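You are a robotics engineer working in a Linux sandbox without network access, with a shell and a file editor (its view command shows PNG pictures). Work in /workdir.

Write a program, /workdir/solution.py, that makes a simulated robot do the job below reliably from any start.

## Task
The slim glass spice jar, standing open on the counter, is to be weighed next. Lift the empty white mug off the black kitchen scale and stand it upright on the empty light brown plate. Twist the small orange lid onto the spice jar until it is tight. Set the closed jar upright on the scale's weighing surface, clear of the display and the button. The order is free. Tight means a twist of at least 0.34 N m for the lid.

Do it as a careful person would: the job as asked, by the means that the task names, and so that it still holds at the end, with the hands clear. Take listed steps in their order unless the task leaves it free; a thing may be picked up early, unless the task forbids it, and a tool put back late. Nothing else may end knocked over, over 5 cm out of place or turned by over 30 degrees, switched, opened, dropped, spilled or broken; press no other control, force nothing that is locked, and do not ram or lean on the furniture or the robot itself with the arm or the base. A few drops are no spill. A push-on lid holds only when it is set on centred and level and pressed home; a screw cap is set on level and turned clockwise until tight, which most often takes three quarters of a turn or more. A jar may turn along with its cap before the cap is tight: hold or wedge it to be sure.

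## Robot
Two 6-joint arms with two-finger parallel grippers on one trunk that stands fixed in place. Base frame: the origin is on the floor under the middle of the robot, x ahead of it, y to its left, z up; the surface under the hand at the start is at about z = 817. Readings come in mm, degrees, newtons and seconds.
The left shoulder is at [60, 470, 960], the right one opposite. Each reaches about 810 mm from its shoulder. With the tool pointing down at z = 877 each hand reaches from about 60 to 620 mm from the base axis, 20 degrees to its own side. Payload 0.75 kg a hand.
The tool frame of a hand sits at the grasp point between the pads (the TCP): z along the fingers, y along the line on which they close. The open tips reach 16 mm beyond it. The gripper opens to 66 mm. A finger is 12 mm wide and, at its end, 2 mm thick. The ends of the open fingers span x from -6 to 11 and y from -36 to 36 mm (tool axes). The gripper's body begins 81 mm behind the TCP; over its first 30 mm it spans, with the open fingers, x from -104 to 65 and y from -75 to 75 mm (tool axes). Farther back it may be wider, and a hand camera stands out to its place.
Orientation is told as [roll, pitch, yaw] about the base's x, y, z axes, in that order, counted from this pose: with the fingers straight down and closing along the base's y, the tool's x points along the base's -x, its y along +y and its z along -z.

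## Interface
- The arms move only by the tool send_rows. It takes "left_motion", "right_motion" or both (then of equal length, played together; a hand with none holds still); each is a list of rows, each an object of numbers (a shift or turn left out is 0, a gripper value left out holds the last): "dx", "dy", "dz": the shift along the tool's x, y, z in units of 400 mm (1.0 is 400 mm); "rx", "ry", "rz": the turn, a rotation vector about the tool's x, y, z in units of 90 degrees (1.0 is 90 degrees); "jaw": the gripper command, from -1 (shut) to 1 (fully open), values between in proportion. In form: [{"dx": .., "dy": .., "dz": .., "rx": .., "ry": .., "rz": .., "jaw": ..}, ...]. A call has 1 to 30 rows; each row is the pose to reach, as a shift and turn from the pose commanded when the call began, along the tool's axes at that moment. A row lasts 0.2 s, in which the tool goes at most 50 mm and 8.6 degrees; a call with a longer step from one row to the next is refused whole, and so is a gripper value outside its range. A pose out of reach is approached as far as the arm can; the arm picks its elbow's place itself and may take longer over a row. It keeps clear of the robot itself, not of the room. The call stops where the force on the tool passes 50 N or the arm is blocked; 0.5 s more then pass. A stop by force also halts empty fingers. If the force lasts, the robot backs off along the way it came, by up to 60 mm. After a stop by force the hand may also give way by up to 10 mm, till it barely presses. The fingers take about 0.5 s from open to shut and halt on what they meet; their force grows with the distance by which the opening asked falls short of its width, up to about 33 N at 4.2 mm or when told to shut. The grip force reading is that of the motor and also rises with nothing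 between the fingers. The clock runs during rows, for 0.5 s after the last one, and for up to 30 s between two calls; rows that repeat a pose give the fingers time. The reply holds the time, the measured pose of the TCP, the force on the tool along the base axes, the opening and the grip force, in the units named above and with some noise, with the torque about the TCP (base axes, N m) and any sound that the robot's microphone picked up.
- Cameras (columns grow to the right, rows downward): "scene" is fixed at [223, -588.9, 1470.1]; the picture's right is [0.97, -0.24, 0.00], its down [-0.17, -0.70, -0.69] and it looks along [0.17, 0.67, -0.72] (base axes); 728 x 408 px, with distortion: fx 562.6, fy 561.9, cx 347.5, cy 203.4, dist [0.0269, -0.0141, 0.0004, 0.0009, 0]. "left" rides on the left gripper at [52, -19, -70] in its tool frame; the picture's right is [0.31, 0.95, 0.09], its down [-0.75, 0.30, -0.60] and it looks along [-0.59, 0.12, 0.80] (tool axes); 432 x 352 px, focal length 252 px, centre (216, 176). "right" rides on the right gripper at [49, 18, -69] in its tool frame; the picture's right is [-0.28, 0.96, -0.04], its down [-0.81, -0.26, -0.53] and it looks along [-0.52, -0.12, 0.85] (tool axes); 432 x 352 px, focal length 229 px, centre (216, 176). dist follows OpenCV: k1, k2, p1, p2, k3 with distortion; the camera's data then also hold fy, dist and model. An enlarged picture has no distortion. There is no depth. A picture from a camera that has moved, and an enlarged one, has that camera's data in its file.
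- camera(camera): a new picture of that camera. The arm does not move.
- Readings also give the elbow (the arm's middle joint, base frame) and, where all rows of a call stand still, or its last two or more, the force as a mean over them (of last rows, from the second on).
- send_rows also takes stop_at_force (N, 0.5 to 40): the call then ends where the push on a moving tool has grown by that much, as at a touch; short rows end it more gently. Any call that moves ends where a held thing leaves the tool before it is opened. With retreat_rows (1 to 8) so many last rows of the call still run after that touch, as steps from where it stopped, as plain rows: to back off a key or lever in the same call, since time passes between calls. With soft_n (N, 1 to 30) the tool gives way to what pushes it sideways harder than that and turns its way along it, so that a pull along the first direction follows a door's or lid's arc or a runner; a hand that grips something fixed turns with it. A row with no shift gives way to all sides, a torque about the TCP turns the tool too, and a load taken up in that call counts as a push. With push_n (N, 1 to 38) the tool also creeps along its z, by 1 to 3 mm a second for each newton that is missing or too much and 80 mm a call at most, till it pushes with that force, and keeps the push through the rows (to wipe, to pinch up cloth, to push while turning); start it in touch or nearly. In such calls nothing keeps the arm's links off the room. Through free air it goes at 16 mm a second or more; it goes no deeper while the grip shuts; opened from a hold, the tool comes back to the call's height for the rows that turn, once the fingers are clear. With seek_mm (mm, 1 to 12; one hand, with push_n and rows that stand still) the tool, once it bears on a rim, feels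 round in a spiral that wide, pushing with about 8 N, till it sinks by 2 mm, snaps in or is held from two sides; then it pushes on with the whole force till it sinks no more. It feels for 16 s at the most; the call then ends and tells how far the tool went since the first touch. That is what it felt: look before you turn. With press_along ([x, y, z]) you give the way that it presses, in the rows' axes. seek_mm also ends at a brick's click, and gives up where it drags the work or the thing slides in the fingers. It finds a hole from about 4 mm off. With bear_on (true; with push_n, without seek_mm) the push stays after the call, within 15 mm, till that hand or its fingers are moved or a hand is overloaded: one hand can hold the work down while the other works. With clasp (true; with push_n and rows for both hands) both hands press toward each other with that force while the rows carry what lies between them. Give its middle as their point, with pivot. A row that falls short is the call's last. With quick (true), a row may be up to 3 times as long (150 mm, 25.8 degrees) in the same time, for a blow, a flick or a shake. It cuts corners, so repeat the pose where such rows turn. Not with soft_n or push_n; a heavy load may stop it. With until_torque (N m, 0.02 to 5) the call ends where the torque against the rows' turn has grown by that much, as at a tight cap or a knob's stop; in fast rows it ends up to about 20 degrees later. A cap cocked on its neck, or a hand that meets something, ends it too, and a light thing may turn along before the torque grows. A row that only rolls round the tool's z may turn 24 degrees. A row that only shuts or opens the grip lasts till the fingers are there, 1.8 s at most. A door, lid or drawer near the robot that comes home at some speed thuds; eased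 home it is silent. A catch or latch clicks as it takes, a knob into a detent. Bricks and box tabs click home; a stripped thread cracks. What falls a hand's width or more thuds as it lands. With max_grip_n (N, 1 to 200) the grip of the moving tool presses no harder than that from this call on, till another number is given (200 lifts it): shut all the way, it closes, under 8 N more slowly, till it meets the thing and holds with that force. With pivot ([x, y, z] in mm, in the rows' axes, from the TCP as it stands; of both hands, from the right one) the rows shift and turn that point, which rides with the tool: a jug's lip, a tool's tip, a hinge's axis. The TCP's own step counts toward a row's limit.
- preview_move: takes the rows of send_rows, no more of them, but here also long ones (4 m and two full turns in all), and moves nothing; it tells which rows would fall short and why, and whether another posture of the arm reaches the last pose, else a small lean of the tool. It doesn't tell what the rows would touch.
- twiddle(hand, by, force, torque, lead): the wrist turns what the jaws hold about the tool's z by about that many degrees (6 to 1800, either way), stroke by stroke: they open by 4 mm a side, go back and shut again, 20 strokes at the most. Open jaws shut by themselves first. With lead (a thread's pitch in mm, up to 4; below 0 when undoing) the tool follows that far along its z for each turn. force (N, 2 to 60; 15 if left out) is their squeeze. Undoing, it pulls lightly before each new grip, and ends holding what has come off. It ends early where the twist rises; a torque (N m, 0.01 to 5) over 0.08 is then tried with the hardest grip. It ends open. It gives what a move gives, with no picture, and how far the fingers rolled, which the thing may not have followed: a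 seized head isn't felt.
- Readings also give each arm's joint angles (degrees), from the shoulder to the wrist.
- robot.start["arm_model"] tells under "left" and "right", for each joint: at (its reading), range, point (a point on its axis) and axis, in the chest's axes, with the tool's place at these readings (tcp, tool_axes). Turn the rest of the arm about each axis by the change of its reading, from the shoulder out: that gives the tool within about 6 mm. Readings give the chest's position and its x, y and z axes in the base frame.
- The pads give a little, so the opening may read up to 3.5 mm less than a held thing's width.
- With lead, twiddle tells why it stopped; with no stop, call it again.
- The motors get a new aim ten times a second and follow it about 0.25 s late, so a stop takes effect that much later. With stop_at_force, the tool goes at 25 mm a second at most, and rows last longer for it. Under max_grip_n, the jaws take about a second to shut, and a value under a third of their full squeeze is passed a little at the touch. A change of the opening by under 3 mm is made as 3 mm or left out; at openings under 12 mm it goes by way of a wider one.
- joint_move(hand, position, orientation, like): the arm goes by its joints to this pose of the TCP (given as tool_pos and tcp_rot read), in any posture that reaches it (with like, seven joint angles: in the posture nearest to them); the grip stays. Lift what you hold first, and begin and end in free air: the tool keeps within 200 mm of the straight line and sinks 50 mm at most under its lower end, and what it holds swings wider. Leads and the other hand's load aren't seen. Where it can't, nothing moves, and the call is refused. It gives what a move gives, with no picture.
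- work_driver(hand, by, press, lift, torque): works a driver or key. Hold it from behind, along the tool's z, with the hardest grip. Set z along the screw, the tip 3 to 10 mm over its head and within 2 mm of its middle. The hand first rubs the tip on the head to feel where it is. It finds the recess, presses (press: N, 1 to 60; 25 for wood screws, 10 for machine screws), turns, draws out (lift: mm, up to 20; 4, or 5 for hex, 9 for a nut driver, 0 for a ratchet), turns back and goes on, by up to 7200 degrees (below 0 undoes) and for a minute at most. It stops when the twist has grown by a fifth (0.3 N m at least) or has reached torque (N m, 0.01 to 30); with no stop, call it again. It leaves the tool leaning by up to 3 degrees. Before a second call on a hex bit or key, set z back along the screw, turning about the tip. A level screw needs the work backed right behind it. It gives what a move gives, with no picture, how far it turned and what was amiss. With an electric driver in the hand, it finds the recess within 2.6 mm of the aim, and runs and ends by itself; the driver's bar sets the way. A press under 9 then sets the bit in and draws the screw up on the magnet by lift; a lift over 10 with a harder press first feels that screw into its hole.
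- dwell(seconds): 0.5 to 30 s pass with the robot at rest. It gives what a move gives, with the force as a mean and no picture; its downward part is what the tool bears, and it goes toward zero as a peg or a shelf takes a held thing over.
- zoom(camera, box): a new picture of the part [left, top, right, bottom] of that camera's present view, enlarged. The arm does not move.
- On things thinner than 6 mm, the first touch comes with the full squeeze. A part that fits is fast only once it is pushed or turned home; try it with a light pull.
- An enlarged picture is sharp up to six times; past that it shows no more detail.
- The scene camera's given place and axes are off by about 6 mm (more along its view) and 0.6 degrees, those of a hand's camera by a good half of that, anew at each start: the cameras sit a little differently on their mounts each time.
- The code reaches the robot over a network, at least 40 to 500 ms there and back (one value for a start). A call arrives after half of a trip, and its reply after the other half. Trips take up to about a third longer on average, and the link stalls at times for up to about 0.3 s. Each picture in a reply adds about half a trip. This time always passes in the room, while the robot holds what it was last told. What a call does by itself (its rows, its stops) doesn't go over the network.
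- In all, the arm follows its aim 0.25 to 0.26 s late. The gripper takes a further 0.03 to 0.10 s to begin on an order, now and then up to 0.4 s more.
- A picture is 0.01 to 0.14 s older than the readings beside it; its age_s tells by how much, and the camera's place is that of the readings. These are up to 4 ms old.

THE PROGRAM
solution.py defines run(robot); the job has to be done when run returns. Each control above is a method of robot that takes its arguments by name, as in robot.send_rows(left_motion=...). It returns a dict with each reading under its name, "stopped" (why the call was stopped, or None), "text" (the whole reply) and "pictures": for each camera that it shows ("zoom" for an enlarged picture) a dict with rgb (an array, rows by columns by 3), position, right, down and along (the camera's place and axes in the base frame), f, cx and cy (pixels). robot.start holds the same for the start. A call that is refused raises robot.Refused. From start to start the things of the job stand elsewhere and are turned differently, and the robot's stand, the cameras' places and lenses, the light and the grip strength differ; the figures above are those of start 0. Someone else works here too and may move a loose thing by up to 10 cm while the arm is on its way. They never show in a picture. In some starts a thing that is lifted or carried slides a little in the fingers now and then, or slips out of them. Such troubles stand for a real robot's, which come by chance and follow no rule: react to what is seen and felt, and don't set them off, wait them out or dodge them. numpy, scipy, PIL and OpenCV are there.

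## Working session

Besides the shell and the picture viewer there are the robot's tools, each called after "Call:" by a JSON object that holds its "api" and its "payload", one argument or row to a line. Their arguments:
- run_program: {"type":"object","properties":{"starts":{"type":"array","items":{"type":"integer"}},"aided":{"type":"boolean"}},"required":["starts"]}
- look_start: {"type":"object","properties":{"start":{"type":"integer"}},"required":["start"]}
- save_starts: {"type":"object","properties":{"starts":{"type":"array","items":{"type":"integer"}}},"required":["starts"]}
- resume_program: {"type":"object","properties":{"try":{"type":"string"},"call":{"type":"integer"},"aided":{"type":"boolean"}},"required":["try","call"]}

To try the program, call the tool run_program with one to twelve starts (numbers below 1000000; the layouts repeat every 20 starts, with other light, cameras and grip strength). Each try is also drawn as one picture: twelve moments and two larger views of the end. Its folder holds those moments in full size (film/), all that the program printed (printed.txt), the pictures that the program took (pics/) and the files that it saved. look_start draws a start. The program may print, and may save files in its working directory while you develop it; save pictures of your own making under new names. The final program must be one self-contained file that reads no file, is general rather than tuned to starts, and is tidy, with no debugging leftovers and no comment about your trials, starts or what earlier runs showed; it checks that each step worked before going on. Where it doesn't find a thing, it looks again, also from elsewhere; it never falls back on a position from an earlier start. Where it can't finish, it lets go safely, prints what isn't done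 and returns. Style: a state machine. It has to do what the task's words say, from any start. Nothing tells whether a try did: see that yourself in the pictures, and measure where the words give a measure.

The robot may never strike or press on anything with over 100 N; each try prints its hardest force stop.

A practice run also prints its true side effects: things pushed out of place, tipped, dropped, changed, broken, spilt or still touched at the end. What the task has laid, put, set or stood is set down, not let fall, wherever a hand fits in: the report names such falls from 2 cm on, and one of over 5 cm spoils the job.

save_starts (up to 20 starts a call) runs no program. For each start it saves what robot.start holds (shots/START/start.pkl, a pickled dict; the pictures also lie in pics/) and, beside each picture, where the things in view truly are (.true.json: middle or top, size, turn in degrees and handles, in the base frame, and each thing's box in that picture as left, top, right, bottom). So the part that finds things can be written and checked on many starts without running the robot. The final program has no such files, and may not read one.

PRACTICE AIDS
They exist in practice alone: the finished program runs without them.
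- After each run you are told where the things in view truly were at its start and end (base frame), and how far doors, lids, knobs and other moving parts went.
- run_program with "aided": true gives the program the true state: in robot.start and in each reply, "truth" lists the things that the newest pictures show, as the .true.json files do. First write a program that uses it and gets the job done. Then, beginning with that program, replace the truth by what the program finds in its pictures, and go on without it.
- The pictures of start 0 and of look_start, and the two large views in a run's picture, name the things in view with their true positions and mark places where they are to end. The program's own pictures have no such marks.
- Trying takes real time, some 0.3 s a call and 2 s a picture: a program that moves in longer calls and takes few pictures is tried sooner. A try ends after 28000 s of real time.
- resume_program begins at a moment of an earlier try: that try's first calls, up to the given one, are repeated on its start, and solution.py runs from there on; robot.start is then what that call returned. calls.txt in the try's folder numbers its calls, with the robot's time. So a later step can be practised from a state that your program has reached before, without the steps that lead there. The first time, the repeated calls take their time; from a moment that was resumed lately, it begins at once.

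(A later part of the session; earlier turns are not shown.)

```bash
cd /workdir && sed -n 1,420p dev/p4_job.py
```

```text
def filled(xs, ys, zs):
    """Points that fill a box."""
    return box_corners(*(np.linspace(a, b, int(abs(b - a) / 12) + 2) for a, b in (xs, ys, zs)))


HAND = np.vstack([filled((-22, 22), (-75, 75), (-72, -95)), filled((-40, 30), (-30, 30), (-85, -220)),
                  filled((-113, -64), (-22, 22), (-92, -133)), filled((43, 57), (-26, 26), (-67, -90)),
                  filled((57, 65), (-26, 26), (-78, -82))]
                 + [filled((-1 - 0.37 * d, 9 + 0.27 * d), (side * 29, side * (30 + min(0.57 * d, 26))), (TIP - d, TIP - d))
                    for d in range(0, 80, 10) for side in (1, -1)])
BULK = {"mug": (MUG_RADIUS + 30, MUG_HEIGHT), "jar": (JAR_RADIUS, JAR_HEIGHT), "lid": (LID_RADIUS, LID_HEIGHT),
        "plate": (94.0, 24.0)}
LOOKOUTS = {"right": ((450, -200, 130), (370, -100, 60), (380, -220, 15)),
            "left": ((320, 30, -70), (380, 280, -10), (380, 120, -50))}
REST = {"left": (260, 330, -30), "right": (260, -340, 30)}
TRAVEL_HEIGHT, OVER_PLATE, OVER_SCALE, HOP = 150.0, 38.0, 31.0, 28.0
JAR_DIP, JAR_GRIP_HEIGHT, JAR_DEPTH = 19.0, 52.0, 8.0
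PAD_MIDDLE = 2.5
LID_ON_THREAD, LID_TILT = 89.0, 13.0
STROKE, LEAST_TURN, MOST_TURN = 60.0, 220.0, 900.0
TIGHT, TIGHTEN_TO = 0.34, 0.62
MOST_SETBACKS, MOST_ROUNDS = 4, 8
MUG_TASK, LID_TASK, JAR_TASK = "stand the mug on the plate", "twist the lid on tight", "set the jar on the scale"


class Hold:
    """A thing in a hand: where it was taken, the opening on it, and how it sits in the tool's axes."""

    def __init__(self, arm, name, foot):
        self.arm, self.name, self.origin, self.width = arm, name, foot, arm.width
        self.first_axes = arm.pose()[1]
        self.locate(foot, np.eye(3))

    def locate(self, foot, axes):
        place, tool = self.arm.pose()
        self.offset, self.spin = (foot - place) @ tool, tool.T @ axes

    def pose(self):
        place, tool = self.arm.pose()
        return place + tool @ self.offset, tool @ self.spin

    def droop(self):
        """How far the thing's lean takes its bottom edge below its foot."""
        return SHAPES[self.name].radius * np.linalg.norm(self.pose()[1][:2, 2])

    def lowest(self):
        return self.pose()[0][2] - self.droop()

    @property
    def firm(self):
        return self.arm.width > max(self.width - 12.0, 1.2)

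    def check(self):
        if not self.firm:
            raise Trouble(f"the {self.name} has left the fingers")

    def hand_for(self, foot, axes):
        """The hand's pose with the given axes that has the thing's foot at a place."""
        return foot - axes @ self.offset, axes

    def levelled(self, axes):
        """The tool axes next to the given ones that have the thing upright."""
        return turn(swing(axes @ self.spin[:, 2], UP)) @ axes


class Job:
    """The job as a state machine: each state is a method that returns the next one."""

    def __init__(self, robot):
        self.link = Link(robot)
        self.left, self.right = Arm(self.link, "left"), Arm(self.link, "right")
        self.world = World(self.link, {"left": self.left, "right": self.right})
        self.holds, self.handled = {}, set()
        self.turned, self.torques, self.firm_strokes = 0.0, [0.1], 0
        self.tight = self.backed_off = False
        self.rounds = 0

    def run(self):
        state, setbacks = self.survey, 0
        while state:
            try:
                state = state()
            except Trouble as trouble:
                print(f"{state.__name__}: {trouble}")
                setbacks += 1
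                state = self.recover if setbacks < MOST_SETBACKS else self.give_up if setbacks == MOST_SETBACKS else None
        print("Not done: " + "; ".join(self.undone()) if self.undone() else "The job is done.")

    # Moving and looking

    def height(self, place, over_counter):
        return np.r_[place[:2], self.world.counter + over_counter]

    def travel(self, arm, place, axes):
        """Goes to a pose, over the top of the things unless it is close by."""
        here, now = arm.pose()
        if np.linalg.norm((place - here)[:2]) > 25 or np.linalg.norm(turn_vector(now.T @ axes)) > 15:
            top = self.world.counter + TRAVEL_HEIGHT
            if here[2] < top - 10:
                arm.move(arm.nearest(self.height(here, TRAVEL_HEIGHT), now), now)
            if place[2] < top - 10:
                arm.move(arm.nearest(self.height(place, TRAVEL_HEIGHT), axes), axes, step=40)
        arm.move(arm.nearest(place, axes), axes)

    def hover(self, arm, x, y, heading):
        self.travel(arm, self.height((x, y), 220), attitude(heading))

    def rest(self, arm):
        self.hover(arm, *REST[arm.side])

    def clearance(self, place, axes, ignore):
        """The least distance between the hand at a pose and the known things but one."""
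        world, points = self.world, place + HAND @ axes.T
        gaps = [(world.off_scale(points), points[:, 2] - world.counter - SCALE_TOP)]
        for name, (radius, height) in BULK.items():
            if name in world.spots and name != ignore and name not in world.away:
                local = points - world.foot(name)
                gaps.append((np.linalg.norm(local[:, :2], axis=1) - radius, local[:, 2] - height))
        return min(np.hypot(np.maximum(out, 0), np.maximum(up, 0)).min() for out, up in gaps)

    def find(self, name):
        """Searches for a thing with the scene camera, then with the cameras of the free hands."""
        world = self.world
        if name in world.spots and name in world.look_closely(world.foot(name) + 40 * UP, 150, [name]):
            return
        world.spots.pop(name, None)
        if name in world.look("scene", [name]):
            return
        free = [arm for arm in (self.right, self.left) if arm not in self.holds]
        for arm in free:
            self.rest(arm)
        for arm in free:
            for lookout in LOOKOUTS[arm.side]:
                self.hover(arm, *lookout)
                if name in world.look(arm.side, [name]):
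                    break
            self.rest(arm)
            if name in world.spots:
                return
        raise Trouble(f"the {name} is nowhere to be seen")

    def approach(self, arm, name, stations):
        """Goes through the poses that `stations` gives for a thing, and starts over if it is seen to have moved."""
        world = self.world
        for _ in range(5):
            foot = world.foot(name)
            for count, (place, axes) in enumerate(stations(foot)):
                if count:
                    arm.move(arm.nearest(place, axes), axes, 3.0)
                else:
                    self.travel(arm, place, axes)
                if name not in world.look(arm.side, [name]) and name not in world.look_closely(foot + 40 * UP, 150, [name]):
                    del world.spots[name]
                    raise Trouble(f"the {name} is not where it was")
                if np.linalg.norm(world.foot(name) - foot) > 8:
                    break
            else:
                return world.foot(name) - foot
        raise Trouble(f"the {name} does not stay in one place")

    def lower(self, arm, place, axes):
        """Sinks toward a pose in small steps till the hand is borne, and gives how far above the pose that is."""
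        stalls = 0
        for _ in range(50):
            here = arm.pose()[0]
            above = here[2] - place[2]
            if stalls == 2:
                return above
            if above < -18:
                break
            step = 3.0 if stalls else np.clip(above - 14, 3.0, 9.0)
            arm.move(np.r_[(here if stalls else place)[:2], here[2] - step], axes)
            stalls = stalls + 1 if here[2] - arm.pose()[0][2] < 0.3 * step else 0
            trace('lower', arm, place)
            self.holds[arm].check()
        raise Trouble(f"nothing bears the {self.holds[arm].name}")

    # Holding

    def grip(self, arm, name, foot, width):
        """Shuts the fingers on a part of a thing of a given width."""
        self.handled.add(name)
        arm.jaws(0)
        if not max(width - 4.5, 1.5) < arm.width < width + 4.0:
            raise Trouble(f"the fingers missed the {name}")
        self.holds[arm] = Hold(arm, name, foot)

    def watch(self, arm, steady=0.0):
        """Looks how the thing sits in the hand; a change under `steady` mm and degrees is let pass."""
        hold = self.holds[arm]
        hold.check()
        foot, axes = hold.pose()
        seen = self.world.sight_held(self.world.picture(arm.side), hold.name, foot, axes)
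        if seen and max(np.linalg.norm(seen.foot - foot), angle_between(seen.axes[:, 2], axes[:, 2])) > steady:
            hold.locate(seen.foot, seen.axes)
        trace('watch', self, hold)

    def carry(self, arm, goal, height):
        """Lifts the held thing to a height and takes it over a goal in short hops, raising it again if it slides."""
        hold = self.holds[arm]
        start, axes = hold.pose()[0], arm.pose()[1]
        twists = [t for t in (0, -10, 10, -20, 20, -30, 30) if arm.reaches(*hold.hand_for(goal, turn(t * UP) @ axes))]
        if not twists:
            raise Trouble(f"the place for the {hold.name} is out of reach")
        self.world.away.add(hold.name)
        for share in np.linspace(0, 1, int(np.linalg.norm((goal - start)[:2]) / HOP) + 2):
            foot = self.height(start + share * (goal - start), height)
            for _ in range(4):
                place, tool = hold.hand_for(foot + hold.droop() * UP, turn(share * twists[0] * UP) @ axes)
                arm.move(arm.nearest(place, tool), tool, 3.0, step=10)
                self.watch(arm, 6.0)
                if hold.lowest() > foot[2] - 7:
                    break
            else:
                raise Trouble(f"the {hold.name} does not stay up")

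    def set_down(self, arm, foot):
        """Stands the held thing on a place below it, and lets go."""
        hold = self.holds[arm]
        if self.lower(arm, *hold.hand_for(foot, arm.pose()[1])) > 8:
            self.watch(arm)
            if hold.lowest() > foot[2] + 10:
                raise Trouble(f"something is under the {hold.name}")
        self.let_go(arm)

    def let_go(self, arm):
        """Opens the fingers and draws them back along their length."""
        hold = self.holds.pop(arm, None)
        place, axes = arm.pose()
        if hold and (hold.name != "lid" or self.world.jar_state == "open"):
            self.world.expect(hold.name, hold.pose()[0])
        arm.relax()
        arm.jaws(min(arm.width + 22, JAW_OPEN))
        if place[2] < self.world.counter + TRAVEL_HEIGHT:
            arm.move(arm.nearest(place - 60 * axes[:, 2] + 3 * UP, axes), axes, step=12)
        arm.jaws(JAW_OPEN)

    # Grips and goals

    def mug_grip(self, foot):
        """The pose that pinches the mug's wall, with the fingers as steep as the reach allows."""
        arm, plate = self.left, self.world.foot("plate")
        heading = heading_of(foot - arm.shoulder)
        for dip in range(80, 35, -5):
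            axes = attitude(heading, dip)
            offset = 39.5 * level(heading - 90) + MUG_HEIGHT * UP + 19 * axes[2, 2] * UP - axes @ [PAD_MIDDLE, 0, -3]
            if all(arm.reaches(self.height(end, z) + offset, axes) for end in (foot, plate) for z in (10, 55)):
                return foot + offset, axes
        raise Trouble("the mug or the plate is out of reach")

    def top_grip(self, name, point):
        """The right hand's pose that takes a round thing from above, turned to keep clear of the others."""
        poses = []
        for dip in (90, 82, 74, 66, 58, 50):
            for heading in range(-120, 220, 10):
                axes = attitude(heading, dip)
                place = point - axes @ [PAD_MIDDLE, 0, 11]
                if self.right.reaches(place + 20 * UP, axes):
                    room = min(self.clearance(place, axes, name), 16)
                    poses.append((room + dip / 2 - abs(wrap(heading - 160)) / 50, place, axes))
        if not poses:
            raise Trouble(f"the {name} is out of reach")
        return max(poses, key=lambda pose: pose[0])[1:]

    def jar_grip(self, foot):
        """The left hand's pose that holds the jar from the side with room to spare, or None."""
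        poses = []
        for heading in range(-70, 16, 5):
            axes = attitude(heading, JAR_DIP)
            place = foot + JAR_GRIP_HEIGHT * UP - axes @ [PAD_MIDDLE, 0, JAR_DEPTH]
            room = min(self.clearance(place - back * axes[:, 2], axes, "jar") for back in (0, 20, 45))
            if room > 6 and self.left.reaches(place + 30 * UP, axes) and self.left.reaches(place, axes):
                poses.append((min(room, 14) - abs(heading + 35) / 5, place, axes))
        if poses and self.right.reaches(foot + TRAVEL_HEIGHT * UP, attitude(90)):
            return max(poses, key=lambda pose: pose[0])[1:]
        return None

    def pan(self):
        """The middle of the weighing surface, which lies off the scale's middle, away from the display."""
        return self.world.foot("scale") + 18 * level(self.world.spots["scale"].yaw) + SCALE_TOP * UP

    def undone(self):
        """The parts of the job that are not known to be done."""
        world, known = self.world, set(self.world.spots) - self.world.away
        done = {
            MUG_TASK: {"mug", "plate"} <= known and np.linalg.norm((world.foot("mug") - world.foot("plate"))[:2]) < 20,
            LID_TASK: self.tight,
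            JAR_TASK: {"jar", "scale"} <= known and np.linalg.norm((world.foot("jar") - self.pan())[:2]) < 30,
        }
        return [task for task in done if not done[task]]

    # States

    def survey(self):
        world = self.world
        self.left.anchor()
        self.right.anchor()
        world.look("scene", SHAPES)
        for y in (-170, 20, 230):
            world.look_closely(self.height((440, y), 40), 140, set(SHAPES) - set(world.spots))
        for arm, other in ((self.right, self.left), (self.left, self.right)):
            self.rest(other)
            for lookout in LOOKOUTS[arm.side]:
                self.hover(arm, *lookout)
                world.look(arm.side, set(SHAPES) - set(world.spots))
        return self.choose

    def choose(self):
        world = self.world
        for name in SHAPES:
            if name not in world.spots:
                self.find(name)
        undone = self.undone()
        self.rounds += 1
        if not undone or self.rounds > MOST_ROUNDS:
            return None
        if MUG_TASK in undone:
            return self.take_mug
        return self.hold_jar if self.jar_grip(world.foot("jar")) else self.shift_jar

    def inspect(self):
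        """With the hands clear, looks where everything stands."""
        world = self.world
        self.rest(self.right)
        self.rest(self.left)
        for name in sorted(self.handled - world.away - set(world.look("scene"))):
            self.find(name)
        return self.choose

    def take_mug(self):
        arm = self.left

        def stations(foot):
            place, axes = self.mug_grip(foot)
            return [(place - 95 * axes[:, 2] - 30 * level(heading_of(axes[:, 2])) + 30 * axes[:, 1], axes),
                    (place - 60 * axes[:, 2], axes)]

        self.approach(arm, "mug", stations)
        foot = self.world.foot("mug")
        place, axes = self.mug_grip(foot)
        arm.move(place - 55 * axes[:, 2], axes, 3.0, width=30)
        arm.move(place, axes, 2.5, step=12)
        self.grip(arm, "mug", foot, 6.0)
        return self.place_mug

    def place_mug(self):
        arm, world = self.left, self.world
        for _ in range(2):
            plate = world.foot("plate")
            self.carry(arm, plate + PLATE_FLOOR * UP, OVER_PLATE)
            world.look_closely(plate, 200, ["plate"])
            if np.linalg.norm(world.foot("plate") - plate) < 8:
                break
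        else:
            raise Trouble("the plate does not stay in one place")
        self.set_down(arm, world.foot("plate") + PLATE_FLOOR * UP)
        self.travel(arm, world.foot("plate") + 200 * UP - 40 * level(-30), attitude(-30))
        world.look(arm.side, ["mug", "plate"])
        return self.inspect

    def shift_jar(self):
        """Stands the jar where both hands can work on it."""
        arm, world = self.right, self.world

        def stations(foot):
            place, axes = self.top_grip("jar", foot + 68 * UP)
            return [(place + 130 * UP, axes), (place + 65 * UP + 25 * axes[:, 0], axes)]

        self.approach(arm, "jar", stations)
        foot = world.foot("jar")
        others = [(world.foot(name), BULK[name][0]) for name in ("mug", "plate", "lid") if name not in world.away]
        goals = [self.pan() * [1, 1, 0] + world.counter * UP + turn(world.spots["scale"].yaw * UP) @ [x, y, 0]
                 for x in range(-110, 30, 15) for y in range(-220, -130, 15)]
        goals = [goal for goal in goals if all(np.linalg.norm(goal - other) > radius + 55 for other, radius in others)
                 and all(self.jar_grip(goal + 8 * level(way)) for way in (0, 120, 240))]
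        if not goals:
            raise Trouble("there is no room to work on the jar")
        goal = min(goals, key=lambda place: np.linalg.norm(place - foot))
        place, axes = self.top_grip("jar", foot + 68 * UP)
        arm.move(arm.nearest(place + 60 * UP, axes), axes, 3.0)
        arm.move(place, axes, 1.5, step=10)
        self.grip(arm, "jar", foot, 2 * JAR_RADIUS)
        self.carry(arm, goal, world.spots["jar"].lift + 13)
        self.set_down(arm, goal)
        return self.inspect

    def take_lid(self):
        arm, world = self.right, self.world

        def stations(foot):
            place, axes = self.top_grip("lid", foot + 10 * UP)
            return [(place + 125 * UP, axes), (place - 25 * axes[:, 2], axes)]

        self.approach(arm, "lid", stations)
        axes = arm.pose()[1]
        axes = turn(swing(axes[:, 1], unit(axes[:, 1] * [1, 1, 0]))) @ axes
        arm.move(world.foot("lid") + 10 * UP - axes @ [PAD_MIDDLE, 0, 11], axes, 1.2, step=8, width=56)
        self.grip(arm, "lid", world.foot("lid"), 2 * LID_RADIUS)
        world.away.add("lid")
        return self.seat_lid

    def hold_jar(self):
        arm, world = self.left, self.world

        def stations(foot):
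            if not self.jar_grip(foot):
                raise Trouble("the jar cannot be held where it stands")
            place, axes = self.jar_grip(foot)
            heading = heading_of(axes[:, 2])
            return [(foot - 130 * level(heading) + 150 * UP, attitude(heading, 60)),
                    (place - 100 * axes[:, 2], attitude(heading, JAR_DIP + 10)), (place - 45 * axes[:, 2], axes)]

        self.approach(arm, "jar", stations)
        axes = attitude(heading_of(arm.pose()[1][:, 2]), JAR_DIP)
        arm.move(world.foot("jar") + JAR_GRIP_HEIGHT * UP - axes @ [PAD_MIDDLE, 0, JAR_DEPTH], axes, 1.2, step=10)
        self.grip(arm, "jar", world.foot("jar"), 2 * JAR_RADIUS)
        if self.tight:
            return self.place_jar
```

```bash
cd /workdir && sed -n '421,$p' dev/p4_job.py; cat dev/x_seat.py; cat dev/ed.py; cat dev/brief.sh
```

```text
        arm.relax(0.0)
        world.expect("jar", world.foot("jar"), 2.0)
        world.look(arm.side)
        self.holds[arm].locate(world.foot("jar"), np.eye(3))
        return self.take_lid if world.jar_state == "open" else self.tighten

    def stroke_heading(self):
        """The right hand's heading at the start of a stroke, at which it keeps clear of the left hand."""
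        facing = heading_of(self.left.pose()[1][:, 2]) + 180 + STROKE / 2
        return min(facing, heading_of(self.world.foot("jar") - self.right.shoulder) + 155)

    def seat_lid(self):
        arm, world, hold = self.right, self.world, self.holds[self.right]
        for _ in range(3):
            place, axes = hold.hand_for(world.foot("jar") + 125 * UP, hold.levelled(attitude(self.stroke_heading())))
            self.travel(arm, place - 24 * axes[:, 0], axes)
            self.watch(arm)
            world.look(arm.side)
            place, axes = hold.hand_for(world.foot("jar") + LID_ON_THREAD * UP, hold.levelled(axes))
            arm.move(place + 17 * UP, axes, 0.8)
            trace('hover', self)
            if self.lower(arm, place, axes) < 5 or (self.feel_for_neck(place) and self.lower(arm, place, axes) < 5):
                trace('seated', self)
                world.jar_state, self.turned, self.firm_strokes = "closed", 0.0, 0
                self.holds[self.left].locate(hold.pose()[0] - LID_ON_THREAD * UP, np.eye(3))
                arm.relax(0.0)
                return self.tighten
            arm.relax()
            arm.move(place + 30 * UP, axes, 3.0)
        raise Trouble("the lid does not go down on the neck")

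    def hook_on(self, neck, axes):
        """Dips the tilted lid's low edge beside the neck, draws it against the neck, and levels the lid over it."""
        arm, hold = self.right, self.holds[self.right]
        low = level(heading_of(neck - arm.shoulder) - 90)
        tilted = turn(LID_TILT * np.cross(UP, low)) @ axes
        arm.move(*hold.hand_for(neck + 5 * low + 9 * UP, tilted), 1.3)
        trace('hook', self)
        for aside, down, tool in ((5, 3, tilted), (-5, 6, tilted), (-3, 10, axes)):
            arm.move(*hold.hand_for(neck + aside * low - down * UP, tool), step=2.0)
            trace('hook', self)

    def feel_for_neck(self, middle):
        """Rubs the lid lightly over the jar's rim in a widening spiral about a place; tells whether it sinks."""
        arm = self.right
        arm.relax(6.0)
        (place, axes), rim = arm.aim, arm.pose()[0][2]
        for k in range(44):
            place = place + 0.17 * (middle - arm.pose()[0]) * [1, 1, 0]
            arm.send([(place + (1.8 + 0.1 * k) * level(50 * k), axes)])
            trace('rub', self)
            if arm.pose()[0][2] < rim - 2.0:
                arm.relax()
                return True
        return False

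    def twist(self, degrees):
        """Turns the lid clockwise about its own axis, and gives the torque against that."""
        arm, hold = self.right, self.holds[self.right]
        place, axes = arm.aim
        turned = axes @ turn(degrees * UP)
        stopped = arm.send([(place + (axes - turned) @ hold.offset, turned)] * 2)
        if stopped:
            raise Trouble(f"the right arm was stopped: {stopped}")
        hold.check()
        self.turned += degrees
        if self.left.width < self.holds[self.left].width - 3.0:
            raise Trouble("the jar works its way out of the fingers")
        return -arm.reading("torque") @ arm.read_pose()[1][:, 2]

    def stroke(self):
        """Turns the lid on, slowly and not far once it gets stiff, and gives the highest twist beyond the wrist's friction."""
        end, twists = self.turned + STROKE, [0.0]
        while self.turned < end and twists[-1] < TIGHTEN_TO and sum(twist > 0.15 for twist in twists) < 8:
            step = 1.2 if twists[-1] > 0.1 else 4.0 if self.turned > LEAST_TURN or self.firm_strokes else 12.0
            self.torques.append(self.twist(step))
            twists.append(self.torques[-1] - min(np.median(self.torques), 0.12))
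        return max(twists)

    def regrip_lid(self, heading):
        """Takes the lid anew, with the hand turned to a heading."""
        arm, axes = self.right, attitude(heading)
        if self.holds.pop(arm, None):
            arm.relax()
            arm.jaws(52)
        foot, jar = self.holds[self.left].pose()
        foot = foot + jar[:, 2] * np.interp(self.turned, (0, 270), (LID_ON_THREAD, LID_SEAT))
        place = foot - axes @ [PAD_MIDDLE, 0, 21.0]
        if arm.width > 60:
            self.travel(arm, place + 35 * UP, axes)
        arm.move(place, axes, 1.3, step=10, width=52)
        self.grip(arm, "lid", arm.pose()[0] + foot - place, 2 * LID_RADIUS)
        arm.relax(0.0)

    def tighten(self):
        """One stroke. The lid is tight once it has borne a high twist, or the twist asked for in three strokes running."""
        arm = self.right
        if self.turned > MOST_TURN:
            raise Trouble("the lid does not get tight")
        if self.turned or arm not in self.holds or arm.pose()[1][2, 2] > -0.999:
            self.regrip_lid(self.stroke_heading())
        twist = self.stroke()
        self.firm_strokes = self.firm_strokes + 1 if twist > TIGHT else 0
        bound = twist >= TIGHTEN_TO or self.firm_strokes >= 3
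        self.tight = bound and (self.turned > LEAST_TURN or (self.backed_off and self.firm_strokes > 1))
        trace('tight' if self.tight else 'stroke', self, self.torques)
        if self.left.width < self.holds[self.left].width - 1.5:
            return self.recover
        if not self.tight:
            return self.back_off_lid if bound and self.firm_strokes > 1 else self.tighten
        self.left.relax()
        self.let_go(arm)
        self.rest(arm)
        return self.place_jar

    def back_off_lid(self):
        """Undoes a lid that has bound too early, so that it finds the start of the thread anew."""
        self.backed_off, self.firm_strokes = True, 0
        while self.turned > -10:
            self.regrip_lid(self.stroke_heading() - STROKE)
            for _ in range(5):
                self.twist(-STROKE / 5)
        return self.tighten

    def place_jar(self):
        arm, world = self.left, self.world
        world.look_closely(world.foot("scale"), 220, ["scale"])
        self.carry(arm, self.pan(), OVER_SCALE)
        self.set_down(arm, self.pan())
        trace('end', self)
        return self.inspect

    def recover(self):
        self.free_hands()
        return self.inspect

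    def give_up(self):
        self.free_hands()
        self.rest(self.right)
        self.rest(self.left)

    def free_hands(self):
        """Puts down what is still carried, and lets go of everything."""
        world = self.world
        for arm in (self.right, self.left):
            hold = self.holds.get(arm)
            if hold and hold.firm and hold.name in world.away and (hold.name != "lid" or world.jar_state == "open"):
                with suppress(Trouble):
                    self.put_back(arm)
            with suppress(Trouble):
                self.let_go(arm)

    def put_back(self, arm):
        """Stands the carried thing where it was taken or, failing that, where it is."""
        hold, (here, now) = self.holds[arm], arm.pose()
        place, axes = hold.hand_for(hold.origin, hold.first_axes)
        top = max(here[2], place[2] + 25)
        try:
            arm.move(arm.nearest(np.r_[here[:2], top], now), now)
            arm.move(arm.nearest(np.r_[place[:2], top], axes), axes, step=20)
        except Trouble:
            place, axes = hold.hand_for(self.height(hold.pose()[0], 0), arm.pose()[1])
        self.lower(arm, place, axes)


def run(robot):
    Job(robot).run()


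def _seat(self):
    arm, world, hold = self.right, self.world, self.holds[self.right]
    axes = hold.levelled(attitude(self.stroke_heading()))
    import copy
    for dx, dy, z in ((-24,0,125), (0,45,125), (0,-45,125), (-15,55,135), (-15,-55,135), (0,40,112), (0,-40,112)):
        place, _ = hold.hand_for(world.foot("jar") + z * UP, axes)
        if (dx, dy) == (-24, 0): self.travel(arm, place + dx * axes[:, 0], axes); self.watch(arm)
        else: arm.move(place + dx * axes[:, 0] + dy * axes[:, 1], axes, 9.0)
        v = world.picture('right'); s = world.search(v, 'jar', world.foot('jar'), 12, [0]); _pic(v, [s] if s else [], 'r')
        T = _truth(False); e = hold.pose()[0] - T['lid'][0]
        say('view', dx, dy, z, *(['%.2f %.2f' % (s.merit, s.shown), s.foot - T['jar'][0] - e] if s else []), 'prior', world.foot('jar') - T['jar'][0] - e)
    axes = hold.levelled(axes)
    for a, b in ((0,0), (3,0), (0,3), (-3,0), (0,-3), (2,2), (-2,-2), (2,-2), (-2,2), (0,5), (5,0), (0,-5), (-5,0)):
        T = _truth(False); neck = T['jar'][0] + hold.pose()[0] - T['lid'][0]; neck[2] = world.counter + 100
        h = heading_of(neck - arm.shoulder); neck = neck + a * level(h - 90) + b * level(h)
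        self.hook_on(neck, axes)
        arm.relax(); here = arm.pose()[0]
        place = np.r_[here[:2], hold.hand_for(neck - 11 * UP, axes)[0][2]]
        _low.insert(0, str((a, b)))
        self.lower(arm, place, axes)
        say('     jar moved', _truth(False)['jar'][0] - T['jar'][0])
        arm.relax(); arm.move(place + 25 * UP, axes, 3.0, step=8); self.watch(arm); axes = hold.levelled(axes)
Job.seat_lid = _seat
def sub(f,a,b):
    s=open(f).read(); assert s.count(a)==1,(f,a,s.count(a)); open(f,'w').write(s.replace(a,b))
def between(f,a,b,new):
    s=open(f).read(); assert s.count(a)==1,(f,a,s.count(a)); i=s.index(a); j=s.index(b,i+1); open(f,'w').write(s[:i]+new+s[j:])
P1,P2,P3,P4=('/workdir/dev/'+n for n in('p1_motion.py','p2_vision.py','p3_world.py','p4_job.py'))
#!/bin/sh
# brief.sh RUN : seating and tightening in short
cd /workdir/runs; for d in $1_start*; do echo "--- $d trims $(wc -l < $d/trim.txt) hovers $(grep -c hover $d/show.txt) rubs $(grep -o ' r1[0-9][0-9]\.' $d/show.txt | wc -l) none $(grep -c NONE $d/show.txt)"; grep -E 'hover|seated|tight t' $d/show.txt | sed 's/turned 0 w [0-9. ]*//; s/lid-jar//; s/  */ /g' | cut -c1-150; done
```

```bash
cd /workdir && cat dev/p2_vision.py; cat dev/tracer.py dev/logwrap.py
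```

```text
EDGE_STEP = 4.0


def sample(image, pixels):
    """Bilinear samples of an image; zero outside it."""
    flat = np.clip(pixels.reshape(-1, 2), -9.0, 9999.0).astype(np.float32)
    rows = -(-len(flat) // 1024)
    values = cv2.remap(image, np.resize(flat, (rows, 1024, 2)), None, cv2.INTER_LINEAR)
    return values.reshape((-1,) + image.shape[2:])[:len(flat)].reshape(pixels.shape[:-1] + image.shape[2:])


class View:
    """One picture with its lens, its camera's place (eye, axes) and, per pixel, how far the sight is free."""

    def __init__(self, picture):
        self.rgb = np.asarray(picture["rgb"], np.float32) / 255.0
        self.lab = cv2.cvtColor(self.rgb, cv2.COLOR_RGB2Lab)
        self.focal = np.array([picture["f"], picture.get("fy", picture["f"])])
        self.centre = np.array([picture["cx"], picture["cy"]]) - 0.5
        self.distortion = picture.get("dist")
        self.eye = np.array(picture["position"], float)
        self.axes = orthonormal(np.column_stack([picture["right"], picture["down"], picture["along"]]))
        self.free = np.zeros(self.rgb.shape[:2], np.float32)
        self.free[3:-3, 3:-3] = 2500.0
        self.slopes, self.fields = {}, {}

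    def project(self, points):
        v = (points - self.eye) @ self.axes
        flat = np.clip(v[..., :2] / np.maximum(v[..., 2:], 1e-3), -1.6, 1.6)
        if self.distortion is not None:
            k1, k2, p1, p2, k3 = self.distortion
            x, y = flat[..., :1], flat[..., 1:]
            r2 = np.minimum(x * x + y * y, 1.0)
            flat = flat * (1 + r2 * (k1 + r2 * (k2 + r2 * k3)) + 2 * p1 * y + 2 * p2 * x) + r2 * [p2, p1]
        return self.centre + self.focal * flat

    def trace(self, points, tangents):
        """Pixels and unit normals of points on an outline."""
        pixels = self.project(points)
        return pixels, unit(self.project(points + tangents) - pixels)[..., ::-1] * [1, -1]

    def zoom_at(self, points):
        """Pixels per mm."""
        return self.focal[0] / np.maximum((points - self.eye) @ self.axes[:, 2], 20.0)

    def hide(self, points, margin=0):
        """Marks what lies behind the hull of some points as hidden."""
        points = points[(points - self.eye) @ self.axes[:, 2] > 5.0]
        if len(points):
            hull = cv2.convexHull(self.project(points).round().astype(np.int32))
            cover, distance = self.free.copy(), float(np.linalg.norm(points - self.eye, axis=1).min())
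            cv2.fillConvexPoly(cover, hull, distance)
            cv2.polylines(cover, [hull], True, distance, 2 * margin + 1)
            self.free = np.minimum(self.free, cover)

    def shows(self, points, pixels):
        return sample(self.free, pixels) > np.linalg.norm(points - self.eye, axis=-1)

    def slope(self, blur):
        """The colour gradients along columns and rows, scaled to the height of a step."""
        if blur not in self.slopes:
            soft = cv2.GaussianBlur(self.lab, (0, 0), blur)
            self.slopes[blur] = [cv2.Sobel(soft, -1, *order, scale=np.hypot(blur, 0.9) / 3.2) for order in ((1, 0), (0, 1))]
        return self.slopes[blur]

    def edge_field(self, blur):
        """Per pixel the edge's doubled direction, of length up to 1."""
        if blur not in self.fields:
            gx, gy = self.slope(blur)
            xx, yy, xy = (gx * gx).sum(2), (gy * gy).sum(2), (gx * gy).sum(2)
            self.fields[blur] = np.dstack([xx - yy, 2 * xy]) / (xx + yy + EDGE_STEP ** 2)[..., None]
        return self.fields[blur]

    def edges(self, pixels, normals, reach, blur):
        """How far along each normal the best edge lies, and how clear it is (0 to 1)."""
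        steps = np.linspace(-reach, reach, 25)
        line = pixels[:, None] + normals[:, None] * steps[:, None]
        gx, gy = (sample(g, line) for g in self.slope(blur))
        nx, ny = normals[:, None, :1], normals[:, None, 1:]
        across = np.linalg.norm(gx * nx + gy * ny, axis=2)
        along = np.linalg.norm(gx * ny - gy * nx, axis=2)[:, 1:-1]
        left, mid, right = across[:, :-2], across[:, 1:-1], across[:, 2:]
        clear = np.clip((mid ** 2 - 3 * along ** 2) / (mid ** 2 + EDGE_STEP ** 2), 0, 1) * (mid > left) * (mid >= right)
        pick = np.arange(len(pixels)), (clear * mid ** 0.3 * np.exp(-(steps[1:-1] / reach) ** 2)).argmax(1)
        nudge = 0.5 * (right[pick] - left[pick]) / np.maximum(2 * mid[pick] - left[pick] - right[pick], 1e-6)
        return steps[1:-1][pick[1]] + np.clip(nudge, -0.5, 0.5) * (steps[1] - steps[0]), clear[pick]


class Round:
    """The outline of a turned body: arcs (radius, height, part) and walls (radius, from, to).

    With `bead`, each arc is the spine of a bead of that radius, and both its edges count.
    """

    PARTS = {"near": [0], "far": [1], "all": [2, 3], "front": [2]}

    def __init__(self, arcs, walls, step, bead=0.0):
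        rows = []
        for radius, height, part in arcs:
            count = int(np.pi * radius / step)
            rows += [(radius, height, half, t, bulge) for half in self.PARTS[part] for bulge in {bead, -bead}
                     for t in (np.arange(count) + 0.5) / count * 2 - 1]
        for radius, low, high in walls:
            rows += [(radius, z, 4, t, 0) for z in np.linspace(low, high, int((high - low) / step) + 2) for t in (-1, 1)]
        self.r, self.z, self.kind, self.t, self.bulge = np.array(rows).T
        self.radius, self.middle = self.r.max(), self.z.mean() * UP

    def outline(self, eyes):
        """Points, tangents and weights of the outline as seen from places in the body's axes."""
        away = np.linalg.norm(eyes[:, :2], axis=1)[:, None] + 1e-6
        edge = np.where((self.kind == 2) | (self.kind == 3), np.pi / 2, np.arccos(np.minimum(self.r / away, 1.0)))
        far, wall = self.kind % 2 == 1, self.kind == 4
        span = np.where(far, np.pi - edge, edge)
        angle = np.arctan2(eyes[:, 1:2], eyes[:, :1]) + np.pi * far + self.t * span
        cos, sin = np.cos(angle), np.sin(angle)
        points = np.stack([self.r * cos, self.r * sin, np.broadcast_to(self.z, cos.shape)], -1)
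        tangents = np.stack([-sin * ~wall, cos * ~wall, np.broadcast_to(self.t * wall, cos.shape)], -1)
        if self.bulge.any():
            points = points + self.bulge[:, None] * unit(np.cross(tangents, points - eyes[:, None]))
        weights = 1e-6 + np.where(wall, np.sin(edge) * away / np.hypot(away, eyes[:, 2:] - self.z), span * 2 / np.pi)
        return points, tangents, weights


class Drawn:
    """An outline made of fixed lines."""

    def __init__(self, lines, step):
        points, tangents = [], []
        for line in lines:
            line = np.array(line, float)
            run = np.r_[0, np.cumsum(np.linalg.norm(np.diff(line, axis=0), axis=1))]
            count = int(run[-1] / step) + 1
            at = (np.arange(count) + 0.5) / count * run[-1]
            here, ahead = (np.column_stack([np.interp(s, run, c) for c in line.T]) for s in (at, at + 0.01))
            points.append(here)
            tangents.append(unit(ahead - here))
        self.points, self.tangents = np.vstack(points), np.vstack(tangents)
        self.middle = self.points[:, 2].mean() * UP
        self.radius = np.linalg.norm(self.points - self.middle, axis=1).mean()

    def outline(self, eyes):
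        return self.points[None], self.tangents[None], np.ones((len(eyes), len(self.points)))


class Sighting:
    """An outline fitted to the edges in a view. It may shift, and turn about its own axes by `play` degrees."""

    def __init__(self, view, shape, foot, axes, play=(0, 0, 0), rise=10.0, reach=4.0):
        self.view, self.shape, self.axes = view, shape, axes
        self.middle = foot + axes @ shape.middle
        zoom = view.zoom_at(self.middle)
        self.grain = max(0.6, 0.45 * zoom)
        prior = np.diag(1.0 / np.r_[50.0, 50.0, rise, np.maximum(play, 1e-3)] ** 2)
        moved = np.zeros(6)
        widest = max(3.0, reach * zoom)
        for width in np.r_[np.geomspace(widest, 3 * self.grain, 5), 3 * self.grain]:
            self.measure(width)
            step = np.zeros(6)
            for _ in range(4):
                miss = self.gaps - self.jacobian @ step
                trust = self.weights * self.clear / (1 + (3 * miss / width) ** 2) ** 2 * (3 / width) ** 2 / 4
                self.information = self.jacobian.T @ (self.jacobian * trust[:, None])
                step = np.linalg.solve(self.information + prior, self.jacobian.T @ (trust * self.gaps) - prior @ moved)
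            moved += step
            self.middle, self.axes = self.middle + step[:3], self.axes @ turn(step[3:])
        self.measure(3 * self.grain)
        self.hits = self.clear * np.exp(-0.5 * (self.gaps / self.grain) ** 2)
        self.quality = self.hits @ self.weights / (self.weights.sum() + 1e-6)
        self.merit = self.quality * self.shown ** 0.3

    @property
    def foot(self):
        return self.middle - self.axes @ self.shape.middle

    def measure(self, width):
        view = self.view
        points, tangents, weights = (a[0] for a in self.shape.outline(((view.eye - self.foot) @ self.axes)[None]))
        points = self.foot + points @ self.axes.T
        self.pixels, normals = view.trace(points, tangents @ self.axes.T)
        self.weights = weights * view.shows(points, self.pixels)
        self.shown = self.weights.sum() / weights.sum()
        self.gaps, self.clear = view.edges(self.pixels, normals, width, 0.6 if width < 5 else 1.2)
        motions = list(np.eye(3)) + [np.cross(np.radians(a), points - self.middle) for a in self.axes.T]
        self.jacobian = np.column_stack([((view.project(points + 0.1 * m) - self.pixels) * normals).sum(1) / 0.1
                                         for m in motions])


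def _truth(fresh=True):
    if fresh: LOG.r.camera and LOG.note(LOG.r.camera(camera='scene'))
    o = {}
    for n, k in (('plate','plate'),('scale','kitchen scale'),('mug','enamel mug'),('jar','spice jar'),('lid','lid')):
        if k in LOG.truth:
            t = LOG.truth[k]; o[n] = (np.r_[t['centre'][:2], t['foot_top_z'][0]]-(16*level(t['yaw']) if n == 'mug' else 0), t['tilt'], t['yaw'])
    return o
_low = []
def trace(tag, *a):
    if tag == 'lower':
        _low.append('%.1f/%.0f' % (a[0].pose()[0][2]-a[1][2], a[0].reading('ft_force')[2])); return
    if tag == 'trim':
        with open('trim.txt', 'a') as f: print(len(LOG.log)-1, a[0].side[0], a[2], *a[1].round(1), *a[0].slack_learnt.round(2).ravel(), file=f)
        return
    if tag == 'watch':
        h = a[1]; f, m = h.pose(); T = _truth(False); t = T.get(h.name)
        say('  watch', *_low, 'w', h.arm.width, 'low %.0f tilt %.0f' % (h.lowest()-a[0].world.counter, angle_between(UP, m[:, 2])), *(['true %.0f %d' % (t[0][2]-T['scale'][0][2], t[1]), (f-t[0])[:2].round()] if t else [])); _low.clear(); return
    j = a[0]
    if tag == 'hook':
        T = _truth(False); _low.append('h%.0f' % (j.holds[j.right].pose()[0][2]-j.world.counter) + ('(%d,%d,%d;%d,%d)' % (*(T['lid'][0]-T['jar'][0]), T['lid'][1], T['jar'][1]) if T else '')); return
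    if tag == 'rub':
        T = _truth(False); _low.append('r%.1f' % (j.right.pose()[0][2]-j.world.counter) + ('(%d,%d)' % tuple(T['lid'][0]-T['jar'][0])[:2] if T else '')); return
    o = [tag, 'turned %.0f' % j.turned, 'w %.1f %.1f' % (j.left.width, j.right.width), 'Rz %.1f' % (j.right.pose()[0][2]-j.world.counter)]
    if len(a) > 1: o.append(' '.join('%.0f' % (100*t) for t in a[1][-(14 if j.turned>230 else 5):]))
    if LOG.truth:
        T = _truth(False)
        o += ['lid-jar', T['lid'][0]-T['jar'][0], 'tilt', T['lid'][1], T['jar'][1], 'rel %d' % ((T['jar'][2]-T['lid'][2]) % 360), 'jyaw %d' % T['jar'][2], 'jz %d' % (T['jar'][0][2]-T['scale'][0][2])]
    say(*o)
def _wrap(cls, name, after):
    f = getattr(cls, name)
    def g(self, *a, **k):
        r = f(self, *a, **k); after(self, r, *a, **k); return r
    g.__name__ = name; setattr(cls, name, g)
def _pic(view, S, tag):
    im = (view.rgb[:, :, ::-1]*255*(.7+.3*(view.free[..., None]>2000))).astype(np.uint8).copy()
    for s in S:
        for p, h, w in zip(s.pixels, s.hits, s.weights):
            if w > 0: cv2.circle(im, tuple(p.round().astype(int).tolist()), 1, (0, 255, 0) if h > .5 else (255, 0, 255), -1)
    cv2.imwrite('v%03d%s.jpg' % (len(LOG.log)-1, tag), im)
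def _picture(w, r, *a, **k): w._view = r
def _look(w, r, camera, wanted=(), box=None):
    _pic(w._view, r.values(), camera[0])
    say('  look', camera, *['%s%.0f' % (n, 100*s.merit) for n, s in r.items()], *['NO-'+n for n in wanted if n not in r])
def _held(w, r, view, name, foot, axes, *a, **k):
    b = r or max(w.last, key=lambda s: s.merit); _pic(view, [b], 'h')
    _low.append('%s%s q%.0f sh%.0f' % (name, '' if r else ' NONE', 100*b.quality, 100*b.shown))
def _lower(j, r, *a, **k): say('  lower', r, *_low); _low.clear()
def _jaws(a, r, width, *x, **k):
    if width == 0: say('  grip', a.side, a.width, a.reading('grasp_force'))
_wrap(World, 'picture', _picture); _wrap(World, 'look', _look); _wrap(World, 'sight_held', _held); _wrap(Job, 'lower', _lower); _wrap(Arm, 'jaws', _jaws)
def _state(name):
    def after(j, r):
        T = _truth(False) if LOG.truth else {}
        say('==', name, 't%.0f' % j.link.reading['t'], *[n[0]+str(j.world.foot(n)-T[n][0]) for n in ('mug', 'jar', 'lid') if n in T and n in j.world.spots and n not in j.world.away])
    return after
for _n in ('survey', 'take_mug', 'place_mug', 'take_lid', 'hold_jar', 'seat_lid', 'back_off_lid', 'place_jar', 'shift_jar', 'recover'): _wrap(Job, _n, _state(_n))


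import pickle as _pk, traceback as _tb
class _Log:
    def __init__(s, r):
        s.r = r; s.start = r.start; s.Refused = r.Refused; s.log = [('start', {}, r.start)]; s.truth = {}; s.note(r.start)
    def note(s, rep):
        for t in rep.get('truth') or []:
            c = t.get('centre', t.get('top'))
            if t['name'] == 'enamel mug' and c[0] > 565 and c[1] < -125: continue
            s.truth[t['name'] + ('' if 'centre' in t else ' top')] = t
    def __getattr__(s, name):
        def f(**kw):
            assert len(s.log) < 900
            rep = getattr(s.r, name)(**kw); s.log.append((name, kw, rep)); s.note(rep); return rep
        return f
def say(*a):
    np.set_printoptions(precision=1, suppress=True, linewidth=250)
    with open('show.txt', 'a') as f: print(len(LOG.log) - 1, *a, file=f)
_run = run
def run(robot):
    global LOG
    LOG = _Log(robot)
    try: _run(LOG)
    except Exception: print(_tb.format_exc()[-900:])
    _pk.dump(LOG.log, open('log.pkl', 'wb'))
```

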